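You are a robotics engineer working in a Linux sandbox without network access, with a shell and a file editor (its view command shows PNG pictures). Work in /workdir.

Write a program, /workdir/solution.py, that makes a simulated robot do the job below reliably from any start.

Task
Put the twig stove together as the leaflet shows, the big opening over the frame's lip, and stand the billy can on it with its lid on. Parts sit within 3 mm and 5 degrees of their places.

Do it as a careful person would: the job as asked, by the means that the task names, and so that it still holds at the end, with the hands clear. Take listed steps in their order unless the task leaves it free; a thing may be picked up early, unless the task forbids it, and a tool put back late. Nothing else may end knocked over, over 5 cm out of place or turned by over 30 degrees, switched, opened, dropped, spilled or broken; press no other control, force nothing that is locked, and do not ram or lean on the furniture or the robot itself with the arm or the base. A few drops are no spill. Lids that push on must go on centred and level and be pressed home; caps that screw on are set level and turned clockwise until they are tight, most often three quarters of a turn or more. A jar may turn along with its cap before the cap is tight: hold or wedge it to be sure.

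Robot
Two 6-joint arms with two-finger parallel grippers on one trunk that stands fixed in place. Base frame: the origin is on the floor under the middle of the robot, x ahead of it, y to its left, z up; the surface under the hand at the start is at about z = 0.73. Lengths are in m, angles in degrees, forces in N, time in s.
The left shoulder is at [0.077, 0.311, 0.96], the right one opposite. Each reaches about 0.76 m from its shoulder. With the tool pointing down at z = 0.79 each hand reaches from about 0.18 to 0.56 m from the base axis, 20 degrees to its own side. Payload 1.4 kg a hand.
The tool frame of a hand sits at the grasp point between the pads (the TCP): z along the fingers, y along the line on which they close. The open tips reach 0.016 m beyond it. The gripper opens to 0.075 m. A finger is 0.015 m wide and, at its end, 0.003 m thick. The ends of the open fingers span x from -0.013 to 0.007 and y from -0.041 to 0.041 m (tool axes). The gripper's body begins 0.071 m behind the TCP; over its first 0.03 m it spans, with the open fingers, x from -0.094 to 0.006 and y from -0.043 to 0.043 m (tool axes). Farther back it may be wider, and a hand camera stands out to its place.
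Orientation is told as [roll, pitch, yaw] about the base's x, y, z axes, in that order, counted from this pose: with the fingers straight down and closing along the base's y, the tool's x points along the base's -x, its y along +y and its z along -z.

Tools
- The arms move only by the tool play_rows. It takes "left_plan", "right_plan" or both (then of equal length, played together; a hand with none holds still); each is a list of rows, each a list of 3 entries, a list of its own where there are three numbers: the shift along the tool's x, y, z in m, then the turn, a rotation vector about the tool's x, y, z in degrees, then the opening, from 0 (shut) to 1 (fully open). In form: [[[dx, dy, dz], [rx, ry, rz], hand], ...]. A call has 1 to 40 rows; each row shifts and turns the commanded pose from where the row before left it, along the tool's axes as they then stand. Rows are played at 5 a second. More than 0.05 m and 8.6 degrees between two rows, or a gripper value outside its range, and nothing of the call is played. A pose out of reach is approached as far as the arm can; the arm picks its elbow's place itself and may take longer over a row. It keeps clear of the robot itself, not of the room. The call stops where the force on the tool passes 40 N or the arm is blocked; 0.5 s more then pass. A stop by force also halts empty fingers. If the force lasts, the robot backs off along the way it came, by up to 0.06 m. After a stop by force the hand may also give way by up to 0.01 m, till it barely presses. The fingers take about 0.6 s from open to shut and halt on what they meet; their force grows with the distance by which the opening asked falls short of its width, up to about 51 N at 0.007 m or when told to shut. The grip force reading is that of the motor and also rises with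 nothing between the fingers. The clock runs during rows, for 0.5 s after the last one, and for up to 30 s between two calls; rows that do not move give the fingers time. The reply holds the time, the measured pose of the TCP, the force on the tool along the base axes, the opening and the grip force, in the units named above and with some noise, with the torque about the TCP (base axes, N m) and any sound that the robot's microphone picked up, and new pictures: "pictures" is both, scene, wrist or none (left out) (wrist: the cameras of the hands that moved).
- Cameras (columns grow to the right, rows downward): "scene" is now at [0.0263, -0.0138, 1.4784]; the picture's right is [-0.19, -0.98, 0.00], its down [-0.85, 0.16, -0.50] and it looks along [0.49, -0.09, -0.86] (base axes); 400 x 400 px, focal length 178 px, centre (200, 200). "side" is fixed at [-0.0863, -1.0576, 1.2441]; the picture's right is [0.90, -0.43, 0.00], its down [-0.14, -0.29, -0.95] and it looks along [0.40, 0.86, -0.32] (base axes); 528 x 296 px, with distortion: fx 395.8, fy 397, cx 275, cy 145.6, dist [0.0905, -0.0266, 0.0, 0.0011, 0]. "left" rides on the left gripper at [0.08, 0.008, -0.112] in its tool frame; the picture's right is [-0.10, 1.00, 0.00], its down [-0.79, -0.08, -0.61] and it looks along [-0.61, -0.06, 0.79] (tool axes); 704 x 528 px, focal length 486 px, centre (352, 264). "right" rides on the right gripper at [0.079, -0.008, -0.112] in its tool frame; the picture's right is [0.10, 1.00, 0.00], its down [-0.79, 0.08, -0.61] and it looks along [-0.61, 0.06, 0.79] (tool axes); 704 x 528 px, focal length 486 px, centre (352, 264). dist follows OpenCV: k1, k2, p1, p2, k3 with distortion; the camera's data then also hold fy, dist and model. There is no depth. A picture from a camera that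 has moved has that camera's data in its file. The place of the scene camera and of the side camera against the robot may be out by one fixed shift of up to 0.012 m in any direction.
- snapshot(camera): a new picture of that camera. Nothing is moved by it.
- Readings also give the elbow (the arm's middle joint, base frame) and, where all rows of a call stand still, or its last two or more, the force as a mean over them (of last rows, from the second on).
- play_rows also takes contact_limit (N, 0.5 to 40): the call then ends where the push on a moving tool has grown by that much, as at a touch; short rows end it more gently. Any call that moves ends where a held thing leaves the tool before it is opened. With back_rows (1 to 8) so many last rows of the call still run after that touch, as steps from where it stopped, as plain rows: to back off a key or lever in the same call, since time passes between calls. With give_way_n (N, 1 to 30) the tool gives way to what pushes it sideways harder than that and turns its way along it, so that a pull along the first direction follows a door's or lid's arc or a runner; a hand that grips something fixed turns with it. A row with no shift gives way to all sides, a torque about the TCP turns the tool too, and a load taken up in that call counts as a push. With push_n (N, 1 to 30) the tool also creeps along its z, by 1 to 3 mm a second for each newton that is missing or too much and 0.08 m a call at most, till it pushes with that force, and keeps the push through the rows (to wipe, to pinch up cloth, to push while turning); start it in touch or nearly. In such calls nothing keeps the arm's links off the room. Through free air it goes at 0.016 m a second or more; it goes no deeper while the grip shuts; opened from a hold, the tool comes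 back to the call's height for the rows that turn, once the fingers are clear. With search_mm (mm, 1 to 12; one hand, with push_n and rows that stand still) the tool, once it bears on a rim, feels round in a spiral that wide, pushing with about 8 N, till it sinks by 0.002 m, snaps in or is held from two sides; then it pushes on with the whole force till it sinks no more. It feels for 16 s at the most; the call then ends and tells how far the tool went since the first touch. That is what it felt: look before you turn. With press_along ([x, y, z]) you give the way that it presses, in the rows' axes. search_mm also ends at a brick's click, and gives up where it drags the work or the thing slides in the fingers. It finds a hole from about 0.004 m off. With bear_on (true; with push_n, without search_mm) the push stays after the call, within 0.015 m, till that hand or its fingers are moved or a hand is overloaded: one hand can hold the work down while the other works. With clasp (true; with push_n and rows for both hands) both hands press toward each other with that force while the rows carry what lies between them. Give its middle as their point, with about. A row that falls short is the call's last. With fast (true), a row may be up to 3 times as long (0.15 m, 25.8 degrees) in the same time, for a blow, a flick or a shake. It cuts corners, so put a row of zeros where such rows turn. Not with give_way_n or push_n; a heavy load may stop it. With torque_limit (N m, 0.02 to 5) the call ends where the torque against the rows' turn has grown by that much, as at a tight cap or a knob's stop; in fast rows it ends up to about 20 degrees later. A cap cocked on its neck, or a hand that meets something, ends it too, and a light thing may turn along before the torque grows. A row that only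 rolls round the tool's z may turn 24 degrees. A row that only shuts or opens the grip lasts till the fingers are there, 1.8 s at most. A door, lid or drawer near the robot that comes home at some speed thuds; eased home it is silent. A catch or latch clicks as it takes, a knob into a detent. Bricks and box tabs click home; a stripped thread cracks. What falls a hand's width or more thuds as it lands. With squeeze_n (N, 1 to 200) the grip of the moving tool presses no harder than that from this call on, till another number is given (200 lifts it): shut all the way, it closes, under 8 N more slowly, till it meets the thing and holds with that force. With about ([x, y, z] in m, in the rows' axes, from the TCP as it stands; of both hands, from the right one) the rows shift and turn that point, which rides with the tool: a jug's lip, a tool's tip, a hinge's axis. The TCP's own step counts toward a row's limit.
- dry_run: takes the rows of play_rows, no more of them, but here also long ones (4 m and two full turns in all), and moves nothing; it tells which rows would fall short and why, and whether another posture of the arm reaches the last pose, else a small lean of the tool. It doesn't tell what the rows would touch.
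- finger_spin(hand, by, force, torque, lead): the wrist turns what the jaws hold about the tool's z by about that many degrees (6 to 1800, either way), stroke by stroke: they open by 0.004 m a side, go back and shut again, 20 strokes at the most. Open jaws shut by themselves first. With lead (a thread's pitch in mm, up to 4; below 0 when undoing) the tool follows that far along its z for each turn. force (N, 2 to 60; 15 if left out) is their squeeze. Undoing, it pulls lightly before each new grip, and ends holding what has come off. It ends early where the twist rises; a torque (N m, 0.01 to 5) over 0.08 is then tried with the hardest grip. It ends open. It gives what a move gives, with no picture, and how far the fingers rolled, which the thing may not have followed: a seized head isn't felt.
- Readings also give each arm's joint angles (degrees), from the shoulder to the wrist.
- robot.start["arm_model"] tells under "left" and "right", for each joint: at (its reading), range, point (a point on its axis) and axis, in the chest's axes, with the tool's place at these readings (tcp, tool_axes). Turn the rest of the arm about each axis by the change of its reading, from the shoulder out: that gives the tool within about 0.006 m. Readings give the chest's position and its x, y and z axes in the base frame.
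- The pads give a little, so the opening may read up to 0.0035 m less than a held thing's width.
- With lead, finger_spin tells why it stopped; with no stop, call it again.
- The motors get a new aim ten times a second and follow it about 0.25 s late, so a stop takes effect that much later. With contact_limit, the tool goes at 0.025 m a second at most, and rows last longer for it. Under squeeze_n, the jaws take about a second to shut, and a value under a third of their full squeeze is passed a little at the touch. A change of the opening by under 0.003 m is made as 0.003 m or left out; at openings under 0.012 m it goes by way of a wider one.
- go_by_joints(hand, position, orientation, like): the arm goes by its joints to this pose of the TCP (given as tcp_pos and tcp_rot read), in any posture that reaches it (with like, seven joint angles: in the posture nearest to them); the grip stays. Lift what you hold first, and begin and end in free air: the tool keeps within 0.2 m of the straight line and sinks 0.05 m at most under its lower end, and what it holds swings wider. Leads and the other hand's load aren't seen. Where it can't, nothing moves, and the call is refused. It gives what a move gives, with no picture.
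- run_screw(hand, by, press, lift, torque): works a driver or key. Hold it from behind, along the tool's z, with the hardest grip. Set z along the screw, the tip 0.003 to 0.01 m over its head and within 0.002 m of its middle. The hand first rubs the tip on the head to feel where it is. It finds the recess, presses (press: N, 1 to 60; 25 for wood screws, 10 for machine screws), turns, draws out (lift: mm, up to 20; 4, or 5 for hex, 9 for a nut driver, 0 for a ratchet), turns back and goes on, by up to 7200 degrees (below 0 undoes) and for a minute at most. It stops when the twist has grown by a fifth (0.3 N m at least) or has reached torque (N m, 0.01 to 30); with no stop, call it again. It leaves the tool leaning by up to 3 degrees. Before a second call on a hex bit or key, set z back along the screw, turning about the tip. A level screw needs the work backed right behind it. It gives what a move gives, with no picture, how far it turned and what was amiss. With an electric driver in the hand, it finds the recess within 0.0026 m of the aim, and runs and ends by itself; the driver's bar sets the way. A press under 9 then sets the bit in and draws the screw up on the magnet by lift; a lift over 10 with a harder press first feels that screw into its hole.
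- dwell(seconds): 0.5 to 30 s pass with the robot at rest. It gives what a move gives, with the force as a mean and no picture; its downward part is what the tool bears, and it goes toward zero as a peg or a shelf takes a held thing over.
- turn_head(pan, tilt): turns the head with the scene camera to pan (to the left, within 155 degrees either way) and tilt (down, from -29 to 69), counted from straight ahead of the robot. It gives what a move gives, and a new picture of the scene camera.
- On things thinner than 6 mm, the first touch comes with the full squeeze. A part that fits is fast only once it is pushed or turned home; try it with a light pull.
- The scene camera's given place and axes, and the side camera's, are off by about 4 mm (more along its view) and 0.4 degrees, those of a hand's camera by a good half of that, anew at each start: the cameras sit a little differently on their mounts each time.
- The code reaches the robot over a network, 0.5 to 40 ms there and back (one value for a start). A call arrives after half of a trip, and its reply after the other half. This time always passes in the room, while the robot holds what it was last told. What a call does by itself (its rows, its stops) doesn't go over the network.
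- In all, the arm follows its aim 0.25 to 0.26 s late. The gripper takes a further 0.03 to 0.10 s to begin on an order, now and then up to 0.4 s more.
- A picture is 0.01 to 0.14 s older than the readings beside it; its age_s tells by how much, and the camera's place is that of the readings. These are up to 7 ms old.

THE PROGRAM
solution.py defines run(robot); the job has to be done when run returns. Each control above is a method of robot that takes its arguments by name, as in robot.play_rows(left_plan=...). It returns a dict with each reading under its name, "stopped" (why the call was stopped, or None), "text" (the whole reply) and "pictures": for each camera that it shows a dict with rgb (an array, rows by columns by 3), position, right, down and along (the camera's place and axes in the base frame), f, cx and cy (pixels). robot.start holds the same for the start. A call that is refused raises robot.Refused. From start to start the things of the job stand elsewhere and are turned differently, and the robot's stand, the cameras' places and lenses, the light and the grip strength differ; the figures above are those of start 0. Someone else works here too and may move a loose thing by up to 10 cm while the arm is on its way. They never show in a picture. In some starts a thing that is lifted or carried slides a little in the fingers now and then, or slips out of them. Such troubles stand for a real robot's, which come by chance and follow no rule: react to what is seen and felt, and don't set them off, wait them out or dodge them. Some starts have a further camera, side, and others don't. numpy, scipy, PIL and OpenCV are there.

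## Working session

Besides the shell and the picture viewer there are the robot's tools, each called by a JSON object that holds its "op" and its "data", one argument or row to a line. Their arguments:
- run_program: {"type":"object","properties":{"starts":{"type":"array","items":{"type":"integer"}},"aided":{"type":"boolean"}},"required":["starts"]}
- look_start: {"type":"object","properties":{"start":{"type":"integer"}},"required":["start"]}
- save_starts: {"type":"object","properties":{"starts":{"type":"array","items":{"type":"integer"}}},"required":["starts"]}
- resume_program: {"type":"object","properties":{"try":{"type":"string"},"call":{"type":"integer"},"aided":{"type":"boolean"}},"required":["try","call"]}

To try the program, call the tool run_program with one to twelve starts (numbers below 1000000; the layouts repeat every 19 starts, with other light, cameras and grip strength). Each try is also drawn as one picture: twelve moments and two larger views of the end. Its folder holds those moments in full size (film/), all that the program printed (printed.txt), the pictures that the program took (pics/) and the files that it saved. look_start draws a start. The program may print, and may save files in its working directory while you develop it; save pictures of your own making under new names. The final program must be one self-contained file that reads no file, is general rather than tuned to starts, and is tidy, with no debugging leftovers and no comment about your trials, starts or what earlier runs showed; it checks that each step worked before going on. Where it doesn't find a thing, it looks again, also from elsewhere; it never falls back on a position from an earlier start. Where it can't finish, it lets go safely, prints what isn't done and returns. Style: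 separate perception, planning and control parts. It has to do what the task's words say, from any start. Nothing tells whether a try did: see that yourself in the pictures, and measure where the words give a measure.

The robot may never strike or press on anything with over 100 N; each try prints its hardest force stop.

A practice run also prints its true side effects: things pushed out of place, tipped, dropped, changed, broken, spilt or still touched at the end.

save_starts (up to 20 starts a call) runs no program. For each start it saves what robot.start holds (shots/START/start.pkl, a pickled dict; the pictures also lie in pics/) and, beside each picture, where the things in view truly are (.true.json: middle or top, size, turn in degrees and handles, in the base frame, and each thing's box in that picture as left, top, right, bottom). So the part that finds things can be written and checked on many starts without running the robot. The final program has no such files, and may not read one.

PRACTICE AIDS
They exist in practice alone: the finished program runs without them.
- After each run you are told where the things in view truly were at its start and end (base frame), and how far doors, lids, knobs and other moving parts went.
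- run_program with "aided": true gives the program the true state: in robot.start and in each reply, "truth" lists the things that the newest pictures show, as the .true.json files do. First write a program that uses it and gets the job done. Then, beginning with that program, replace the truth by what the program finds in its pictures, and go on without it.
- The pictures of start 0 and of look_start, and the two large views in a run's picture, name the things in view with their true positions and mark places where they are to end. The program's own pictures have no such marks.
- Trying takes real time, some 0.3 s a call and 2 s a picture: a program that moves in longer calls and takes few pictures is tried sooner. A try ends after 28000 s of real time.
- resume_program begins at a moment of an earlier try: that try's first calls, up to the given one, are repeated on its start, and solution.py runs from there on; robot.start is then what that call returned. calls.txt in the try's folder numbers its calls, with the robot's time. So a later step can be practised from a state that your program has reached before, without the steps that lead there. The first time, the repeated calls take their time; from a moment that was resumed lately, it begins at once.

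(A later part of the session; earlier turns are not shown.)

```bash
cd /workdir; cat src/04_*.py src/05_*.py
```

```text
# ======================================================================================================
# Perception: fitting edge models to one picture
# ======================================================================================================

Edges = namedtuple('Edges', 'points pixels normals slopes owners')
Fit = namedtuple('Fit', 'pose information pull hits count owners')

ORIENTATIONS = 8
EDGE_NOISE = 0.7
INDEPENDENT_POINTS = 40
CHANCE_HITS = 0.3


def camera_pose(picture):
    u, _, v = np.linalg.svd(np.array([picture['right'], picture['down'], picture['along']]).T)
    return pose(u @ v, picture['position'])


def project(picture, points):
    """Pixels of points that are given in the camera's axes."""
    depth = np.maximum(points[..., 2:], 0.01)
    return points[..., :2] / depth * picture['f'] + (picture['cx'] - 0.5, picture['cy'] - 0.5)


def free_view(picture, mount, opening):
    """The part of a hand camera's picture that its own gripper leaves free."""
    free = np.ones(picture['rgb'].shape[:2], np.uint8)
    finger = np.array([(8, -1, 17), (-9, -1, 17), (8, 4, 17), (-9, 4, 17), (9, 13, -40), (9, 25, -66),
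                       (9, -1, -66), (-60, -1, -66), (-60, 25, -66)]) * MM + (0, opening * FULL_OPENING / 2, 0)
    body = np.array(list(itertools.product((-90, 9), (-48, 48), (-66, -110)))) * MM
    for part in (finger, finger * (1, -1, 1), body):
        corners = project(picture, apply(inverse(mount), part))
        cv2.fillConvexPoly(free, cv2.convexHull(corners.astype(np.int32)), 0)
    return cv2.erode(free, np.ones((13, 13), np.uint8), borderValue=0) > 0


def visible_edges(picture, free, place, members, blocked):
    """The edge points that a camera sees of a rigid group.

    place is the group's pose in the camera's axes, members are (shape, pose in the group), and blocked
    tells for points in the camera's axes whether something else hides them.
    """
    eye = inverse(place)[:3, 3]
    outlines = [shape.outline(apply(inverse(at), eye)) for shape, at in members]
    points = np.vstack([apply(at, p) for (p, _), (_, at) in zip(outlines, members)])
    directions = np.vstack([d @ at[:3, :3].T for (_, d), (_, at) in zip(outlines, members)])
    owners = np.repeat(np.arange(len(members)), [len(p) for p, _ in outlines])
    seen = apply(place, points)
    pixels = project(picture, seen)
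    tangents = project(picture, apply(place, points + directions * MM)) - pixels
    lengths = np.linalg.norm(tangents, axis=1) + 1e-9
    keep = ((seen[:, 2] > 0.03) & (lengths * seen[:, 2] > 0.25 * MM * picture['f'])
            & (pixels > 0).all(1) & (pixels < free.shape[::-1]).all(1))
    keep[keep] = free[pixels[keep, 1].astype(int), pixels[keep, 0].astype(int)]
    for shape, at in members:
        keep[keep] = ~shape.hides(apply(inverse(at), eye), apply(inverse(at), points[keep]))
    keep[keep] = ~blocked(seen[keep])
    normals = tangents[keep, ::-1] * (-1, 1) / lengths[keep, None]
    seen = seen[keep]
    across = np.column_stack([normals, -(normals * seen[:, :2]).sum(1) / seen[:, 2]]) * picture['f'] / seen[:, 2:]
    across = across @ place[:3, :3]
    slopes = np.hstack([across, np.cross(points[keep], across)])
    return Edges(points[keep], pixels[keep], normals, slopes, owners[keep])


def edge_information(slopes, weights):
    """Weights of edge points as measurements; neighbours share their errors, so they count for less."""
    weights = weights * min(1, INDEPENDENT_POINTS / (weights.sum() + 1e-9)) / EDGE_NOISE ** 2
    return slopes.T @ (slopes * weights[:, None]), weights


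class Photo:
    """A hand camera's picture, prepared for finding edge models in it."""

    def __init__(self, picture, free):
        self.picture, self.free = picture, free
        image = picture['rgb'].astype(np.float32)
        self.image = cv2.GaussianBlur(np.log(image + 0.35 * np.median(image)), (0, 0), 0.7)
        self.random = np.random.default_rng(0)
        self.levels = self._edge_maps()

    def _edge_maps(self):
        """How edge-like each pixel is for each orientation, at four degrees of blur."""
        gx, gy = (cv2.Sobel(self.image, cv2.CV_32F, *order, scale=1 / 8) for order in ((1, 0), (0, 1)))
        xx, xy, yy = (cv2.blur(cv2.transform(g, np.full((1, 3), 1 / 3)), (3, 3)) for g in (gx * gx, gx * gy, gy * gy))
        angles = np.arange(ORIENTATIONS) * np.pi / ORIENTATIONS
        across = [np.sqrt(np.maximum(c * c * xx + 2 * c * s * xy + s * s * yy, 0))
                  for c, s in zip(np.cos(angles).tolist(), np.sin(angles).tolist())]
        pyramids = []
        for k in range(ORIENTATIONS):
            strength = np.maximum(across[k] - across[k - ORIENTATIONS // 2], 0) * self.free
            pyramid = [strength / (strength + 0.03)]
            for _ in range(3):
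                pyramid.append(cv2.pyrDown(pyramid[-1]))
            pyramids.append([np.pad(cv2.GaussianBlur(m, (0, 0), 0.7) - 0.7 * cv2.GaussianBlur(m, (0, 0), 3), 1)
                             for m in pyramid])
        return [np.array(maps) for maps in zip(*pyramids)]

    def _scores(self, edges, places, level):
        maps = self.levels[level]
        bins = np.round(np.arctan2(edges.normals[:, 1], edges.normals[:, 0]) / np.pi * ORIENTATIONS).astype(int)
        pixels = project(self.picture, apply(places.astype(np.float32), edges.points.astype(np.float32)))
        cells = np.clip(pixels / 2 ** level + 1.5, 0, np.array(maps.shape[:0:-1]) - 1).astype(int)
        return maps[bins % ORIENTATIONS, cells[..., 1], cells[..., 0]].mean(1)

    def _draw(self, covariance, count):
        return self.random.normal(size=(count, 6)) @ np.linalg.cholesky(covariance).T

    def _search(self, edges, place, covariance, modes):
        """Poses near place at which the edges fit well, with their scores: a coarse to fine random search."""
        total = len(edges.points)
        edges = Edges(*(column[::max(1, total // 130)] for column in edges))
        metric = edges.slopes.T @ edges.slopes / len(edges.points)
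        prior = np.linalg.inv(covariance)
        start = int(np.clip(np.log2(np.sqrt(np.trace(metric @ covariance)) / 2.5), 0, 2))
        volume = np.sqrt(np.linalg.det(np.eye(6) + covariance @ metric / 4 ** start))
        motions = self._draw(covariance, int(np.clip(30 * volume, 300, 6000)))
        motions = motions[np.argsort(-self._scores(edges, place @ twist(motions), start))]
        found = []
        while len(motions) and len(found) < modes:
            best, apart = motions[:1], motions - motions[0]
            motions = motions[((apart @ metric) * apart).sum(1) > 4 ** (start + 1)]
            for level in (start, start, max(start - 1, 0), max(start - 1, 0), 0):
                steps = self._draw(np.linalg.inv(metric / 4 ** level / 0.7 + prior), 160)
                trials = np.vstack([best, best[np.arange(160) % len(best)] + steps])
                scores = self._scores(edges, place @ twist(trials), level) - 0.002 * ((trials @ prior) * trials).sum(1)
                best = trials[np.argsort(-scores)[:8]]
            found.append((scores.max() * np.sqrt(total), place @ twist(best[0])))
        return found

    def _nearest_edges(self, edges, blur):
        """For each edge point the offset to the picture's nearest edge, and that edge's weight."""
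        span = np.arange(-int(2.5 * blur) - 1.5, int(2.5 * blur) + 1.6, 0.5)
        profile = 0
        for along in range(-2, 3):
            centres = edges.pixels + along * edges.normals[:, ::-1] * (-1, 1)
            grid = (centres[:, None] + span[:, None] * edges.normals[:, None]).astype(np.float32)
            profile = profile + cv2.remap(self.image, grid, None, cv2.INTER_LINEAR, borderMode=cv2.BORDER_REPLICATE)
        slope = np.sqrt((((profile[:, 2:] - profile[:, :-2]) / 5) ** 2).mean(2))
        before, middle, after, span = slope[:, :-2], slope[:, 1:-1], slope[:, 2:], span[2:-2]
        merit = np.minimum(middle, 0.08) * (middle >= before) * (middle > after) * np.exp(-0.5 * (span / blur) ** 2)
        peak = np.arange(len(merit)), merit.argmax(1)
        vertex = 0.25 * (before - after)[peak] / ((before - 2 * middle + after)[peak] - 1e-9)
        weights = np.clip((middle[peak] - 0.007) / 0.025, 0, 1) * (merit[peak] > 0)
        return span[peak[1]] + np.clip(vertex, -0.5, 0.5), weights

    def _refine(self, edges_at, place, expected, covariance):
        prior = np.linalg.inv(covariance)
        for blur in (2.0, 1.4, 1.0, 1.0):
            edges = edges_at(place)
            if len(edges.points) < 12:
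                return None
            offsets, strengths = self._nearest_edges(edges, blur)
            motion, back = np.zeros(6), motion_between(place, expected)
            for _ in range(4):
                misses = offsets - edges.slopes @ motion
                information, weights = edge_information(edges.slopes, strengths / (1 + (misses / (0.5 * blur)) ** 2))
                motion = np.linalg.solve(information + prior, edges.slopes.T @ (weights * offsets) + prior @ back)
            place = place @ twist(motion)
        misses = offsets - edges.slopes @ motion
        hits = strengths * (abs(misses) < 1)
        return Fit(place, information, edges.slopes.T @ (weights * misses), hits, len(hits), edges.owners)

    def match(self, members, guesses, covariance, blocked):
        """The best fit of a rigid group near any of the guessed poses (camera's axes), or None."""
        def edges_at(place):
            return visible_edges(self.picture, self.free, place, members, blocked)

        found = []
        for guess in guesses:
            edges = edges_at(guess)
            if len(edges.points) >= 12:
                modes = 6 if len(guesses) == 1 else 2
                found += [(*mode, guess) for mode in self._search(edges, guess, covariance, modes)]
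        found.sort(key=lambda mode: -mode[0])
        fits = [self._refine(edges_at, place, guess, covariance) for _, place, guess in found[:2 + len(guesses) // 3]]
        return max(filter(None, fits), key=lambda fit: (fit.hits - CHANCE_HITS).sum(), default=None)



# ======================================================================================================
# Perception: likely places of a thing in the head camera's picture
# ======================================================================================================

Tint = namedtuple('Tint', 'mean scatter')            # log brightness, red over green, green over blue
Blob = namedtuple('Blob', 'tint height radius')

BENCH_TINT = Tint((0, 0, 0), (0.13, 0.017, 0.022))
IRON = Tint((-0.42, -0.01, -0.04), (0.13, 0.017, 0.025))
RUST = Tint((-0.29, 0.04, -0.03), (0.14, 0.02, 0.025))
TAN = Tint((-0.21, 0.08, 0.17), (0.2, 0.03, 0.06))
GREEN = Tint((-0.35, -0.16, 0.16), (0.22, 0.07, 0.07))

CELL = 5 * MM
BENCH_GRID = np.stack(np.meshgrid(np.arange(0.2, 0.8, CELL), np.arange(-0.56, 0.56, CELL), indexing='ij'), -1)


def bench_colours(picture, height):
    """For each cell of the bench the colour that shows at that height over it, against the bench's own."""
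    points = np.dstack([BENCH_GRID, np.full(BENCH_GRID.shape[:2], BENCH_Z + height)])
    pixels = project(picture, apply(inverse(camera_pose(picture)), points)).astype(np.float32)
    image = cv2.remap(picture['rgb'].astype(np.float32), pixels, None, cv2.INTER_LINEAR)
    red, green, blue = np.moveaxis(np.log(cv2.GaussianBlur(image, (0, 0), 1) + 8), -1, 0)
    colours = np.dstack([(red + green + blue) / 3, red - green, green - blue])
    return colours - np.median(colours[(abs(BENCH_GRID - (0.48, 0)) < (0.17, 0.35)).all(-1)], 0)


def likeness(colours, tint):
    return np.exp(-0.5 * (((colours - tint.mean) / tint.scatter) ** 2).sum(-1))


def free_to_the_left(picture, outline):
    """The y up to which the bench is bare to the left of the things that have these outline points."""
    eye = np.array(picture['position'])
    shadow = eye + (outline - eye) * (BENCH_Z - eye[2]) / (outline[:, 2:] - eye[2])
    x, y = np.moveaxis(BENCH_GRID, -1, 0)
    strip = (y > shadow[:, 1].max() + 20 * MM) & (abs(x - 0.51) < 0.14)
    coloured = np.linalg.norm(bench_colours(picture, 0)[..., 1:], axis=-1) > 0.08
    taken = (coloured & strip).sum(0) >= 3
    return y[0, taken.argmax() if taken.any() else -1] - 10 * MM


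def likely_places(picture, blob, tints, taken, count=4):
    """Bench points at which a blob of these tints stands out, best first; taken are (point, radius) to skip."""
    colours = bench_colours(picture, blob.height)
    own = np.max([likeness(colours, tint) for tint in tints], 0)
    share = own / (own + likeness(colours, BENCH_TINT) + 0.03)
    distance = np.hypot(*np.mgrid[-30:31, -30:31]) * CELL
    disc, ring = distance < blob.radius, abs(distance - 1.5 * blob.radius - 10 * MM) < 10 * MM
    score = cv2.filter2D(share, -1, disc / disc.sum() - ring / ring.sum())
    places, taken = [], list(taken)
    for _ in range(count):
        for point, radius in taken:
            score[np.linalg.norm(BENCH_GRID - point, axis=-1) < radius] = -1
        places.append(BENCH_GRID[np.unravel_index(score.argmax(), score.shape)])
        taken = [(places[-1], 1.5 * blob.radius)]
    return places
```

```bash
cd /workdir; cat src/06_*.py
```

```text
# ======================================================================================================
# Perception: one Kalman filter over the places of the things and the errors of the arms
# ======================================================================================================

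SEEN_WELL, SEEN = 0.62, 0.48                         # share of a model's edge points that meet an edge
FEWEST_POINTS = 25
SURPRISE = 22
FIT_FLOOR, GROUP_FLOOR = spread(0.15, 0.1), spread(1.0, 0.7)
SEARCH_FLOOR = spread(0.8, 0.6)
UNKNOWN_PLACE = spread((16, 16, 0.5), (0.15, 0.15, 8))


def on_bench_spread(millimetres, degrees):
    return spread((millimetres, millimetres, 0.01), (0.01, 0.01, degrees))


class Body:
    """Something rigid whose pose is estimated against its parent (None: the base frame)."""

    def __init__(self, parent, local, covariance):
        self.parent, self.local, self.prior = parent, local, covariance

    @property
    def pose(self):
        return self.local if self.parent is None else self.parent.pose @ self.local

    def slopes(self):
        return adjoint(self.pose)

    def correct(self, change):
        self.local = self.local @ twist(change)


class Thing(Body):
    """A part of the kit or a holder. It is lost until a hand camera has found it."""

    def __init__(self, name, shape, blob, holder=None, slot=None):
        super().__init__(holder, np.eye(4) if slot is None else slot, spread((1.5, 0.6, 0.5), (1.5, 0.4, 0.5)))
        self.name, self.shape, self.blob, self.lost = name, shape, blob, holder is None

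    @property
    def root(self):
        return self.parent.root if isinstance(self.parent, Thing) else self

    @property
    def on_bench(self):
        return self.parent is None


class Arm:
    """An arm's readings and how they err: each joint has an offset, sags under weight and has play."""
    OFFSET, SAG, PLAY = slice(0, 6), slice(6, 12), slice(12, 18)
    PLAY_SPREAD = np.array([0.11, 0.14, 0.08, 0.15, 0.1, 0.06]) * DEG
    parent = None

    def __init__(self, side, tool, picture):
        self.side, self.read, self.opening, self.lens = side, backward(side, tool)[0], 1.0, picture
        self.errors = np.r_[np.zeros(6), np.array([0, 0.7, 1.5, 4.5, 4.5, 0]) * DEG, np.zeros(6)]
        self.prior = np.diag(np.r_[np.array([1, 1.3, 1.3, 2.2, 1.6, 2.2, 0, 0.7, 2, 1.5, 2, 0]) * DEG,
                                   self.PLAY_SPREAD] ** 2)
        self.mount = inverse(tool) @ camera_pose(picture)
        self.tool = Body(self, np.eye(4), spread(2, 0.05))
        self.camera = Body(self.tool, self.mount, spread((1.7, 1.7, 2.5), 0.2))
        self.correct(0)

    def error_at(self, joints):
        errors = self.errors
        return errors[self.OFFSET] + errors[self.SAG] * gravity_levers(self.side, joints) + errors[self.PLAY]

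    def solve(self, tools):
        """True joint angles for true poses of the tool, and their slack."""
        return backward(self.side, tools @ inverse(self.tool.local), self.errors[self.OFFSET])

    def slopes(self):
        columns = jacobian(self.side, self.joints)
        return np.hstack([columns, columns * gravity_levers(self.side, self.joints), columns])

    def correct(self, change):
        self.errors = self.errors + change
        self.joints = self.read + self.error_at(self.read + self.errors[self.OFFSET])
        self.pose = forward(self.side, self.joints).tool


class World:
    """The estimates of all bodies with their joint covariance."""

    def __init__(self, arms, things):
        self.arms, self.things = arms, things
        bodies = [body for arm in arms for body in (arm, arm.tool, arm.camera)] + things
        ends = np.cumsum([len(body.prior) for body in bodies])
        self.index = {body: slice(end - len(body.prior), end) for body, end in zip(bodies, ends)}
        self.covariance = np.zeros((ends[-1], ends[-1]))
        for body in bodies:
            self.loosen(body, body.prior)

    def other(self, arm):
        return self.arms[arm is self.arms[0]]

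    def family(self, thing):
        """A thing and all that it carries."""
        return [thing] + [member for child in self.things if child.parent is thing for member in self.family(child)]

    def held(self, arm):
        return next((thing for thing in self.things if thing.parent is arm.tool), None)

    def members(self, things):
        return [(thing.shape, inverse(things[0].pose) @ thing.pose) for thing in things]

    def scene(self):
        """The poses of the things that are neither lost nor in a hand."""
        return {thing: thing.pose for thing in self.things if thing.root.on_bench and not thing.root.lost}

    def load(self, arm):
        """Balls, in the tool's axes, that stand for what an arm holds."""
        held = self.held(arm)
        points = [apply(held.local @ at, shape.skeleton) for shape, at in self.members(self.family(held))] if held else []
        return np.pad(np.vstack(points + [np.zeros((0, 3))]), ((0, 0), (0, 1)), constant_values=2 * MM)

    def _slopes(self, body, against):
        """How a body's small motion against another, in its own axes, depends on the state."""
        result = np.zeros((6, len(self.covariance)))
        for link, sign in ((body, 1), (against, -1)):
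            while link is not None:
                result[:, self.index[link]] += sign * link.slopes()
                link = link.parent
        return adjoint(inverse(body.pose)) @ result

    def doubt(self, body, against):
        slopes = self._slopes(body, against)
        return slopes @ self.covariance @ slopes.T

    def loosen(self, body, covariance):
        self.covariance[self.index[body], self.index[body]] += covariance

    def put(self, thing, parent, local, covariance):
        """Starts a thing's estimate afresh."""
        thing.parent, thing.local = parent, local
        self.covariance[self.index[thing]] = self.covariance[:, self.index[thing]] = 0
        self.loosen(thing, covariance)

    def attach(self, thing, parent, covariance):
        """From now on a thing goes with this parent; covariance tells how far it may shift as that begins."""
        change = np.eye(len(self.covariance))
        change[self.index[thing]] = self._slopes(thing, parent)
        thing.local, thing.parent = thing.pose if parent is None else inverse(parent.pose) @ thing.pose, parent
        self.covariance = change @ self.covariance @ change.T
        self.loosen(thing, covariance)

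    def take_reading(self, arm, tool):
        """Follows an arm to a new reading; the farther a joint has turned, the less is known of its play."""
        read = backward(arm.side, tool)[0]
        travel, arm.read = abs(read - arm.read), read
        kept = np.r_[np.ones(12), np.exp(-travel / (20 * DEG))]
        self.covariance[self.index[arm]] *= kept[:, None]
        self.covariance[:, self.index[arm]] *= kept
        self.loosen(arm, np.diag(np.r_[np.zeros(12), arm.PLAY_SPREAD ** 2 * (1 - np.exp(-travel / (2 * DEG)))]))
        arm.correct(arm.errors * (kept - 1))

    def absorb(self, arm, thing, fit, floor, slip):
        """Takes in a fit. If it is a surprise, the thing is taken to have slipped by that covariance."""
        step = motion_between(inverse(arm.camera.pose) @ thing.pose, fit.pose)
        evidence = fit.information @ step + fit.pull
        miss = np.linalg.solve(fit.information + np.linalg.inv(spread(30, 20)), evidence)
        slopes = self._slopes(thing, arm.camera)

        def weighed(vectors):
            expected = slopes @ self.covariance @ slopes.T + floor
            return np.linalg.solve(np.eye(6) + fit.information @ expected, vectors)

        if miss @ weighed(fit.information @ miss) > SURPRISE:
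            self.loosen(thing, slip)
        gain = self.covariance @ slopes.T
        change = gain @ weighed(evidence)
        self.covariance = self.covariance - gain @ weighed(fit.information) @ gain.T
        self.covariance = (self.covariance + self.covariance.T) / 2
        for body, index in self.index.items():
            body.correct(change[index])

    def screen(self, arm, camera, apart):
        """A test of which points (axes of that camera pose) the other arm or things not in apart hide."""
        other = self.other(arm)
        centres, radii = arm_balls(other.side, other.joints, other.opening)
        centres = apply(inverse(camera), centres)
        solids = [(thing.shape, inverse(thing.pose) @ camera) for thing in self.things
                  if thing not in apart and not thing.root.lost]

        def blocked(points):
            along = np.clip(points @ centres.T / (points ** 2).sum(1, keepdims=True), 0, 1)
            hidden = (np.linalg.norm(along[..., None] * points[:, None] - centres, axis=2) < radii + MM).any(1)
            for shape, place in solids:
                hidden |= shape.hides(place[:3, 3], apply(place, points))
            return hidden

        return blocked


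def hit_share(fit):
    return fit.hits.mean() if fit else 0.0


def fit_merit(fit):
    return (fit.hits - CHANCE_HITS).sum() if fit else 0.0


class Sighting:
    """One picture of a hand camera, compared with the world and taken into it."""

    def __init__(self, world, arm, picture):
        self.world, self.arm = world, arm
        world.take_reading(arm, camera_pose(picture) @ inverse(arm.mount))
        self.photo = Photo(picture, free_view(picture, arm.mount, arm.opening))

    def _in_camera(self, thing):
        return inverse(self.arm.camera.pose) @ thing.pose

    def follow(self, group):
        """Whether a rigid group is near its expected place, or None where too little of it is in view."""
        thing, world, photo = group[0], self.world, self.photo
        members, expected = world.members(group), self._in_camera(thing)
        blocked = world.screen(self.arm, self.arm.camera.pose, group)
        if len(visible_edges(photo.picture, photo.free, expected, members, blocked).points) < FEWEST_POINTS:
            return None
        near = 3 * world.doubt(thing, self.arm.camera) + SEARCH_FLOOR
        slip = on_bench_spread(7, 5) if thing.on_bench else spread(4, 4)
        fit = photo.match(members, [expected], near, blocked)
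        if hit_share(fit) < SEEN_WELL:
            wide = photo.match(members, [expected], near + slip, blocked)
            if hit_share(wide) > SEEN_WELL and fit_merit(wide) > 1.3 * fit_merit(fit) + 5:
                fit = wide
        if hit_share(fit) < SEEN:
            return False if fit is None or fit.count > 3 * FEWEST_POINTS else None
        world.absorb(self.arm, thing, fit, FIT_FLOOR if len(group) == 1 else GROUP_FLOOR, slip)
        return True

    def check(self, focus):
        """Follows all groups in view, and the things in focus one by one. Tells what was found and missed."""
        roots = {thing.root: None for thing in focus + self.world.things if not thing.root.lost}
        found = {root: self.follow(self.world.family(root)) for root in roots}
        for thing in focus:
            if found.get(thing.root) and len(self.world.family(thing.root)) > 1:
                found[thing] = self.follow([thing])
        return {thing: there for thing, there in found.items() if there is not None}

    def search(self, thing):
        """Looks for a lost thing on the bench near its guessed place, at any turn; tells if it is there."""
        world, shape, group = self.world, thing.shape, self.world.family(thing)
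        count = 24 // shape.symmetry if shape.symmetry else 1
        guesses = [self._in_camera(thing) @ turn('z', 15 * k) for k in range(count)]
        fit = self.photo.match(world.members(group), guesses, world.doubt(thing, self.arm.camera) + SEARCH_FLOOR,
                               world.screen(self.arm, self.arm.camera.pose, group))
        if hit_share(fit) < (SEEN + SEEN_WELL) / 2 or fit.count < 3 * FEWEST_POINTS:
            return False
        found = self.arm.camera.pose @ fit.pose
        world.put(thing, None, on_bench(*found[:2, 3], yaw_of(found)), UNKNOWN_PLACE)
        world.absorb(self.arm, thing, fit, GROUP_FLOOR, UNKNOWN_PLACE)
        return True

    def mark_turn(self, thing):
        """By how many degrees a thing's lip or handle shows turned from where it is expected, or None."""
        mark, place = thing.shape.mark, self._in_camera(thing)
        blocked = self.world.screen(self.arm, self.arm.camera.pose, self.world.family(thing))

        def hidden(points):
            return blocked(points) | mark.rest.hides(inverse(place)[:3, 3], apply(inverse(place), points))

        guesses = [place @ turn('z', 360 * k / mark.turns) for k in range(mark.turns)]
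        play = spread(0.8, (0.4, 0.4, 0.3 * mark.turns))
        fit = self.photo.match([(mark.shape, np.eye(4))], guesses, play, hidden)
        return yaw_of(inverse(place) @ fit.pose) if hit_share(fit) > SEEN and fit_merit(fit) > 8 else None
```

```bash
cd /workdir; cat src/07_*.py
```

```text
# ======================================================================================================
# Planning: clearance and routes
# ======================================================================================================

ROUTE_MARGIN = 22 * MM
FAR_ENOUGH = 50 * MM
KIT_HEIGHT = 0.11
NEIGHBOUR_GAP = 0.165
PARKED = {side: backward(side, shift(0.27, y, 1.0) @ TOOL_DOWN)[0] for side, y in ((LEFT, 0.42), (RIGHT, -0.42))}


class Patch:
    """The kit's own part of the bench. Beside and behind it stand other people's things and the leaflet."""

    def __init__(self, footprints, bare_to=0.0):
        points, middles = np.vstack(footprints), [(f[:, 1].min() + f[:, 1].max()) / 2 for f in footprints]
        self.sides, self.low, self.high = ConvexHull(points).equations, points.min(0), points.max(0)
        left, right = max(max(middles) + NEIGHBOUR_GAP, bare_to) / MM, (min(middles) - NEIGHBOUR_GAP) / MM
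        bench, back, wide = BENCH_Z / MM, self.high[0] / MM + 15, (-2000, 2000)
        self.surroundings = room = Shape()
        room.bulk(wide, wide, (0, bench))
        room.bulk((200, 2000), (left, 2000), (0, bench + 30))
        room.bulk((470, 2000), (left, 2000), (0, bench + 195))
        room.bulk((200, 2000), (right, -2000), (0, bench + 195))
        for height in range(0, 400, 50):
            room.bulk((back + 0.35 * height, 2000), wide, (0, bench + height + 50))
        room.bulk((-2000, 140), wide, (0, 900))                                        # the robot's stand
        room.bulk((-2000, 70), (-90, 90), (0, 2000))                                   # and its neck

    def overhang(self, points):
        """How far points lie outside the patch."""
        return (points[..., :2] @ self.sides[:, :2].T + self.sides[:, 2]).max(-1)


def distance_to(solids, points):
    """Distance of points from solids, which are (shape, pose), as far as it matters."""
    result = np.full(points.shape[:-1], 2.2 * FAR_ENOUGH)
    for shape, place in solids:
        local = apply(inverse(place), points.reshape(-1, 3)).reshape(points.shape)
        near = np.maximum(shape.points.min(0) - local, local - shape.points.max(0)).max(-1) < result
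        result[near] = np.minimum(result[near], shape.distance(local[near]))
    return result


def solids_of(scene, but=()):
    return [(thing.shape, place) for thing, place in scene.items() if thing not in but]


class Space:
    """The room that one arm has among solids, at one opening of its fingers and with one load."""

    def __init__(self, patch, arm, solids, opening, load=(), other_arm=None, floor=BENCH_Z):
        self.patch, self.arm, self.solids, self.opening = patch, arm, solids, opening
        self.load, self.other_arm, self.floor = load, other_arm, floor

    def clearance(self, joints):
        centres, radii = arm_balls(self.arm.side, joints, self.opening, self.load)
        distance = np.minimum(distance_to(self.solids, centres), self.patch.surroundings.distance(centres))
        distance = np.minimum(distance, centres[..., 2] - self.floor)
        if self.other_arm:
            between = cdist(centres.reshape(-1, 3), self.other_arm[0]) - self.other_arm[1] - 15 * MM
            distance = np.minimum(distance, between.min(1).reshape(distance.shape))
        return np.minimum((distance - radii).min(-1), FAR_ENOUGH)


def joint_line(side, a, b, step):
    """Postures from a (left out) to b, the hand moving by about step between them."""
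    ends = forward(side, np.array([a, b])).tool[:, :3, 3]
    count = int(np.ceil((np.linalg.norm(ends[1] - ends[0]) + 0.2 * abs(b - a).max()) / step))
    return np.linspace(a, b, max(count, 1) + 1)[1:]


def plan_route(space, goal, random):
    """Corner postures of a short clear way to goal, or None: a lazily checked random roadmap."""
    arm, ends = space.arm, np.array([space.arm.joints, goal])
    tools, end_clearance = forward(arm.side, ends).tool, space.clearance(ends)

    def clear(joints):
        away = cdist(forward(arm.side, joints).tool[:, :3, 3], tools[:, :3, 3])
        return space.clearance(joints) > np.minimum((end_clearance - 2 * MM + 0.15 * away).min(1), ROUTE_MARGIN)

    if clear(joint_line(arm.side, *ends, 8 * MM)).all():
        return [goal]
    rises = [raised(tool, height) for tool in tools for height in (0.02, 0.05, 0.09, 0.13, 0.18)]
    scattered = tools[np.arange(200) % 2] @ twist(random.normal(size=(200, 6)) * np.repeat([0, 10 * DEG], 3))
    scattered[:, :3, 3] += random.normal(size=(200, 3)) * (0.05, 0.07, 0.05) + (-0.03, 0, 0.07)
    joints, slack = arm.solve(np.vstack([rises, scattered]))
    nodes = np.vstack([joints[slack > 2], PARKED[arm.side]])
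    nodes = np.vstack([ends, nodes[clear(nodes)]])
    tips = forward(arm.side, nodes).tool[:, :3, 3]
    cost, checked = cdist(tips, tips) + 0.15 * cdist(nodes, nodes) + 0.02, set()
    for _ in range(1000):
        towards_goal, way = dijkstra(cost, indices=1, return_predecessors=True)[1], [0]
        if towards_goal[0] < 0:
            break
        while way[-1] != 1:
            way.append(towards_goal[way[-1]])
        for a, b in zip(way, way[1:]):
            if (a, b) not in checked and not clear(joint_line(arm.side, nodes[a], nodes[b], 8 * MM)).all():
                cost[a, b] = cost[b, a] = 0
                break
            checked.add((a, b))
        else:
            return nodes[way[1:]]
    return None


# ======================================================================================================
# Planning: grips, and which arm takes which part to which seat
# ======================================================================================================

Grips = namedtuple('Grips', 'tools tilts opening rise')
Step = namedtuple('Step', 'parts base seats depth')      # depth: how far a part slides in to reach its seat
Move = namedtuple('Move', 'merit arm part grip seat')

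PAD_MIDDLE = 7 * MM
HOVER = 12 * MM
AMPLE, GOOD, USABLE = 16, 7, 1.5                         # merits: a move's least slack, or clearance in 1/4 mm


def grips(anchors, opening, rise, tilts=(-8, 0, 10, 20, 28, 36, 43, 50, 56)):
    """Tool poses in a thing's axes that pinch it across y at each anchor, from either end, at each tilt."""
    cases = list(itertools.product(anchors, (0, 180), tilts))
    tools = [anchor @ turn('z', flip) @ turn('y', -tilt) @ TOOL_DOWN @ shift(z=-PAD_MIDDLE)
             for anchor, flip, tilt in cases]
    return Grips(np.array(tools), np.array([abs(tilt) for *_, tilt in cases]), opening * MM / FULL_OPENING, rise * MM)


PLATE_GRIPS = grips([shift(x * MM, 0, 87 * MM) for x in (-20, 0, 20)], opening=24, rise=34)
GRIPS = {
    FEED_PLATE: PLATE_GRIPS,
    VENT_PLATE: PLATE_GRIPS,
    GRATE: grips([shift(z=32 * MM) @ turn('z', 90)], opening=28, rise=30),
    BAR: grips([shift(z=22 * MM)], opening=22, rise=26),
    CAN: grips([turn('z', a) @ shift(0, 42.5 * MM, 57 * MM) for a in range(0, 360, 20)], opening=28, rise=34),
    LID: grips([shift(z=24 * MM) @ turn('z', a) for a in range(0, 180, 20)], opening=44, rise=30),
    FRAME: grips([turn('z', a) @ shift(52 * MM, 52 * MM, 58 * MM) @ turn('z', b)
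                  for a in range(0, 360, 90) for b in (0, 90)], opening=40, rise=66),
}


def equal_turns(shape, any_turn=False):
    """The turns about its own axis in which a part may take its seat."""
    every = 20 if any_turn or not shape.symmetry else 360 // shape.symmetry
    return np.array([turn('z', angle) for angle in range(0, 360, every)])


def lift_out(part, scene):
    """How far a part has to rise to be clear of what it stands in or on."""
    heights = np.arange(26, 130, 4) * MM
    points = apply(scene[part], part.shape.skeleton) + heights[:, None, None] * (0, 0, 1)
    below = [(part.parent.shape, scene[part.parent])] if part.parent in scene else []
    return heights[np.argmax(distance_to(below, points).min(1) > HOVER)]


def merits(arm, tools, heights, space=None):
    """The merit of each tool pose with the vertical way over it: reach, and clearance if a space is given."""
    joints, slack = arm.solve(tools[..., None, :, :] + [shift(z=height) - np.eye(4) for height in heights])
    merit = np.minimum(slack.min(-1), AMPLE)
    within = merit > 0
    if space and within.any():
        merit[within] = np.minimum(merit[within], 4 * space.clearance(joints[within]).min(-1) / MM)
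    return merit


class MovePlanner:
    """Rates the ways in which the arms can take parts to their seats in a scene, real or imagined."""

    def __init__(self, world, patch):
        self.world, self.patch = world, patch

    def picks(self, arm, part, scene):
        """The grips in which an arm can take up a part, or the one in which it holds it, and their merits."""
        if part.parent is arm.tool:
            return inverse(part.local)[None], np.array([AMPLE])
        if part not in scene:
            return np.zeros((0, 4, 4)), np.zeros(0)
        options = GRIPS[part.shape]
        heights = np.linspace(0, max(options.rise, lift_out(part, scene)), 3)
        space = Space(self.patch, arm, solids_of(scene), options.opening)
        merit = merits(arm, scene[part] @ options.tools, heights, space)
        merit = np.minimum(merit, AMPLE - 0.002 * options.tilts ** 2)
        return options.tools[merit > 0], merit[merit > 0]

    def moves(self, step, scene, any_turn=False):
        """The best way to share out a step's parts among its seats, as a list of moves."""
        table = {}
        for part in step.parts:
            picks = {arm: self.picks(arm, part, scene) for arm in self.world.arms}
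            for k in range(len(step.seats)):
                table[part, k] = max((self._move(arm, part, picks[arm], step, k, scene, any_turn) for arm in picks),
                                     key=lambda move: move.merit)
        choices = [[table[pair] for pair in zip(step.parts, order)]
                   for order in itertools.permutations(range(len(step.seats)))]
        return max(choices, key=lambda moves: min(m.merit for m in moves) + 0.1 * sum(m.merit for m in moves))

    def _move(self, arm, part, picks, step, k, scene, any_turn):
        (tools, picking), base = picks, scene[step.base]
        if not len(tools):
            return Move(-100, arm, part, None, step.seats[k])
        seats = step.seats[k] @ equal_turns(part.shape, any_turn and part.shape is CAN)
        placing = (base @ seats[:, None] @ tools).reshape(-1, 4, 4)
        heights = np.linspace(0, step.depth + HOVER, 4)
        reach = np.minimum(merits(arm, placing, heights), np.tile(picking, len(seats)))
        best = np.argsort(-reach)[:40]
        beside = [(part.shape, base @ seat) for seat in step.seats[:k] + step.seats[k + 1:]]
        space = Space(self.patch, arm, solids_of(scene, [part]) + beside, GRIPS[part.shape].opening)
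        merit = np.minimum(reach[best], merits(arm, placing[best], heights, space))
        turned, grip = divmod(best[merit.argmax()], len(tools))
        return Move(merit.max(), arm, part, tools[grip], seats[turned])

    def rehearse(self, steps, scene, enough=0.0):
        """The least merit of all moves of these steps; the count ends once it is under enough."""
        scene, least = dict(scene), AMPLE
        for step in steps:
            for move in self.moves(step, scene, any_turn=True):
                scene[move.part], least = scene[step.base] @ move.seat, min(least, move.merit)
            if least < enough:
                break
        return least

    def reach(self, step, scene, bases):
        """By reach alone, a step's merit for each of many places of its base."""
        table = np.full((len(step.parts), len(step.seats), len(bases)), -1.0)
        for arm in self.world.arms:
            picks = [self.picks(arm, part, scene) for part in step.parts]
            tools = np.vstack([tools for tools, _ in picks])
            if not len(tools):
                continue
            tools, index = np.unique(tools, axis=0, return_inverse=True)
            shares = np.split(index.ravel(), np.cumsum([len(picking) for _, picking in picks]))
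            for (k, seat), turned in itertools.product(enumerate(step.seats), equal_turns(step.parts[0].shape)):
                near = np.linalg.norm((bases @ seat)[:, :2, 3] - SHOULDER[arm.side][:2], axis=1) < 0.68
                placing = merits(arm, bases[near, None] @ (seat @ turned @ tools), [step.depth + HOVER])
                for row, share, (_, picking) in zip(table[:, k], shares, picks):
                    row[near] = np.maximum(row[near], np.minimum(placing[:, share], picking).max(1, initial=-1))
        return np.max([table[range(len(order)), order].min(0)
                       for order in itertools.permutations(range(len(step.seats)))], 0)


# ======================================================================================================
# Planning: shifting things on the bench, so that the arms reach them
# ======================================================================================================

Stroke = namedtuple('Stroke', 'merit arm thing handle grip goal lift')

BENCH_MARGIN = 7 * MM
CARRY_HEIGHT = 85 * MM
HOLDER_LEEWAY, HOLDER_TURN = 38 * MM, 20


class BenchPlanner(MovePlanner):
    """Finds better places for the frame, the holders and the can, and the strokes that take them there."""

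    def imagined(self, thing, place, scene):
        """The scene with a thing, and all that it carries, at another place."""
        change = place @ inverse(scene[thing])
        return {**scene, **{member: change @ scene[member] for member in self.world.family(thing)}}

    def room_for(self, thing, places, scene):
        """Clearance of a thing at these places from the other things and from the patch's rim."""
        group = self.world.family(thing)
        others = solids_of(scene, group)
        points = np.vstack([apply(at, shape.skeleton) for shape, at in self.world.members(group)])
        points = apply(places, points[points[:, 2] < 22 * MM])
        room = np.minimum(distance_to(others, points), 22 * MM - self.patch.overhang(points)).min(-1)
        middles = apply(np.linalg.inv(places), np.array([place[:3, 3] for _, place in others]) + (0, 0, 10 * MM))
        return np.minimum(room, thing.shape.distance(middles).min(-1))

    def stroke(self, thing, goal, scene):
        """The best way for a free hand to slide a thing to goal, or else to carry it there, or None."""
        group = self.world.family(thing)
        path = np.vstack([[scene[thing]], line(scene[thing], goal, 8)])
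        room = self.room_for(thing, path, scene)
        slides = room.min() > min(BENCH_MARGIN - 2 * MM, room[0] - MM)
        if not slides:
            path = raised(path, CARRY_HEIGHT)
            if len(group) > 1 or self.room_for(thing, raised(path, -0.4 * CARRY_HEIGHT), scene).min() < BENCH_MARGIN:
                return None
        handles = [member for member in group if member.shape in GRIPS
                   and (member is thing or thing.shape is REST or member.shape in (FEED_PLATE, VENT_PLATE))]
        found = []
        for arm, handle in itertools.product(self.world.arms, handles):
            tools, merit = self.picks(arm, handle, scene)
            if self.world.held(arm) or not len(tools):
                continue
            options, grip = GRIPS[handle.shape], inverse(scene[thing]) @ scene[handle] @ tools
            on_the_way = Space(self.patch, arm, solids_of(scene, group), options.opening)
            merit = np.minimum(merit, merits(arm, path[:, None] @ grip, [0], on_the_way).min(0))
            merit = np.minimum(merit, merits(arm, goal @ grip, [0, options.rise / 2, options.rise], on_the_way))
            found.append(Stroke(merit.max() - 3 * (handle is not thing), arm, thing, handle, tools[merit.argmax()],
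                                goal, 0.0 if slides else CARRY_HEIGHT))
        return max((stroke for stroke in found if stroke.merit > USABLE), key=lambda s: s.merit, default=None)

    def _nearby(self, thing, centre, reach, turns, spacing, scene):
        """Free places for a thing around centre, with their distances and turns from where it is."""
        offsets = np.arange(-(reach // spacing), reach // spacing + 1) * spacing
        x, y, yaw = (axis.ravel() for axis in np.meshgrid(offsets, offsets, turns))
        x, y, yaw = np.array([x + centre[0, 3], y + centre[1, 3], yaw + yaw_of(centre)])[:, np.hypot(x, y) <= reach]
        places = twist(np.column_stack([x, y, 0 * x + BENCH_Z, 0 * x, 0 * x, yaw * DEG]))
        places = places[self.patch.overhang(places[:, :3, 3]) < 0]
        places = places[self.room_for(thing, places, scene) > BENCH_MARGIN]
        steps = inverse(scene[thing]) @ places
        return places, np.hypot(steps[:, 0, 3], steps[:, 1, 3]), abs(np.arctan2(steps[:, 1, 0], steps[:, 0, 0])) / DEG

    def site_stroke(self, frame, steps, scene):
        """The merit of the best site for the frame and the stroke that leads there, or part of the way."""
        places, distance, turned = self._nearby(frame, scene[frame], 0.3, np.arange(-180, 180, 10), 12 * MM, scene)
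        cost, merit = 20 * distance + 0.03 * turned, np.full(len(places), float(AMPLE))
        for step in steps:
            if step.base is frame and step.parts[0].shape is not CAN:
                merit = np.minimum(merit, self.reach(step, scene, places))
                places, cost, merit = places[merit > USABLE], cost[merit > USABLE], merit[merit > USABLE]
        best = (-100, -100, None)
        for k in np.argsort(cost - merit)[:80]:
            if merit[k] - cost[k] < best[0] + 0.5:
                break
            exact = self.rehearse(steps, self.imagined(frame, places[k], scene), max(USABLE, best[0] + cost[k]))
            if exact > max(USABLE, best[0] + cost[k]):
                stroke, extra = self.stroke(frame, places[k], scene), 0
                if not stroke and self.room_for(frame, line(scene[frame], places[k], 12), scene).min() > BENCH_MARGIN:
                    stroke, extra = self.stroke(frame, line(scene[frame], places[k], 2)[0], scene), 2
                if stroke:
                    best = max(best, (exact - cost[k] - extra - 4 * (stroke.lift > 0), exact, stroke), key=lambda b: b[0])
        return best[1:]

    def holder_stroke(self, holder, home, worth, scene):
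        """The stroke that takes a holder to the place of most worth within its leeway from home, or None."""
        turns = np.linspace(-HOLDER_TURN, HOLDER_TURN, 5)
        places, distance, turned = self._nearby(holder, home, HOLDER_LEEWAY, turns, HOLDER_LEEWAY / 3.01, scene)
        gains = [worth(self.imagined(holder, place, scene)) - worth(scene) for place in places]
        gains = gains - 20 * distance - 0.04 * turned
        strokes = (self.stroke(holder, places[k], scene) for k in np.argsort(-gains)[:25] if gains[k] > 1)
        return next(filter(None, strokes), None)

    def turning_stroke(self, step, scene):
        """The stroke that turns a step's part on the spot so that it can take its seat, or None."""
        part = step.parts[0]
        for angle in sorted(range(-150, 151, 30), key=abs):
            place = scene[part] @ turn('z', angle)
            if self.moves(step, self.imagined(part, place, scene))[0].merit > GOOD:
                stroke = self.stroke(part, place, scene)
                if stroke:
                    return stroke
        return None


# ======================================================================================================
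# Planning: where a hand camera should look from
# ======================================================================================================

def live_space(world, patch, arm, opening=None):
    """The room that an arm has now. While a thing is lost, that is only what lies above the kit."""
    other = world.other(arm)
    floor = BENCH_Z + KIT_HEIGHT * any(thing.lost for thing in world.things)
    return Space(patch, arm, solids_of(world.scene()), arm.opening if opening is None else opening, world.load(arm),
                 arm_balls(other.side, other.joints, other.opening, world.load(other)), floor)


class ViewPlanner:
    """Draws camera poses that an arm can take around a point, and rates what they would show."""

    def __init__(self, world, space, random):
        self.world, self.space, self.arm, self.random = world, space, space.arm, random

    def _poses(self, middle, distances, elevations, avoid):
        count = 5000
        azimuth, roll = self.random.uniform(-np.pi, np.pi, (2, count))
        angles = np.column_stack([azimuth, np.pi / 2 + self.random.uniform(*elevations, count) * DEG, roll])
        cameras = np.tile(np.eye(4), (count, 1, 1))
        cameras[:, :3, :3] = Rotation.from_euler('ZYZ', angles).as_matrix()
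        cameras[:, :3, 3] = middle - cameras[:, :3, 2] * self.random.uniform(*distances, (count, 1))
        cameras = cameras @ turn('x', -9)
        joints, slack = self.arm.solve(cameras @ inverse(self.arm.camera.local))
        keep = slack > 8
        for place in avoid:
            keep &= np.linalg.norm(cameras[:, :3, 3] - place, axis=1) > 0.08
        cameras, joints = cameras[keep][:400], joints[keep][:400]
        keep = self.space.clearance(joints) > 30 * MM if len(joints) else []
        return list(zip(cameras[keep], joints[keep]))[:50]

    def _edges(self, arm, camera, group, members, place):
        free = free_view(arm.lens, arm.mount, arm.opening)
        return visible_edges(arm.lens, free, inverse(camera) @ place, members, self.world.screen(arm, camera, group))

    def _best(self, poses, worth):
        worths = [worth(camera) - 0.02 * abs(joints - self.arm.joints).max() for camera, joints in poses]
        return (max(worths), poses[np.argmax(worths)][1]) if poses else (-np.inf, None)

    def whole(self, thing, avoid):
        """Worth and posture of the view that best shows all of a thing, however it is turned."""
        group, halo = self.world.family(thing), Shape()
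        points = np.vstack([apply(at, shape.skeleton) for shape, at in self.world.members(group)])
        radius, height = np.hypot(*points[:, :2].T).max(), points[:, 2].max()
        halo.circle((0, 0, 0), radius / MM)
        halo.circle((0, 0, height / MM), 0.7 * radius / MM)
        middle = apply(thing.pose, np.array([0, 0, height / 3]))

        def worth(camera):
            shown = len(self._edges(self.arm, camera, group, [(halo, np.eye(4))], thing.pose).points)
            return shown / len(halo.points) - np.linalg.norm(camera[:3, 3] - middle)

        return self._best(self._poses(middle, (0.17 + radius, 0.27 + radius), (32, 75), avoid), worth)

    def fitting(self, part, base, avoid):
        """Worth and posture of the view that best adds to the other hand's in telling a part against its base."""
        other, lever = self.world.other(self.arm), np.diag(np.repeat([1, 0.06 ** 2], 3))

        def information(arm, camera, thing):
            slopes = self._edges(arm, camera, [thing], [(thing.shape, np.eye(4))], thing.pose).slopes
            return edge_information(slopes, np.full(len(slopes), 0.15 * (len(slopes) > 2 * FEWEST_POINTS)))[0]

        known = {thing: np.linalg.inv(spread(2, 2)) + 0.3 * information(other, other.camera.pose, thing)
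                 for thing in (part, base)}

        def worth(camera):
            errors = [np.linalg.inv(known[thing] + information(self.arm, camera, thing)) for thing in known]
            return -np.sqrt(np.trace(sum(errors) @ lever)) / MM

        middle = part.pose[:3, 3] * (1, 1, 0) + (0, 0, (3 * part.pose[2, 3] + base.pose[2, 3]) / 4)
        return self._best(self._poses(middle, (0.22, 0.36), (15, 60), avoid), worth)
```

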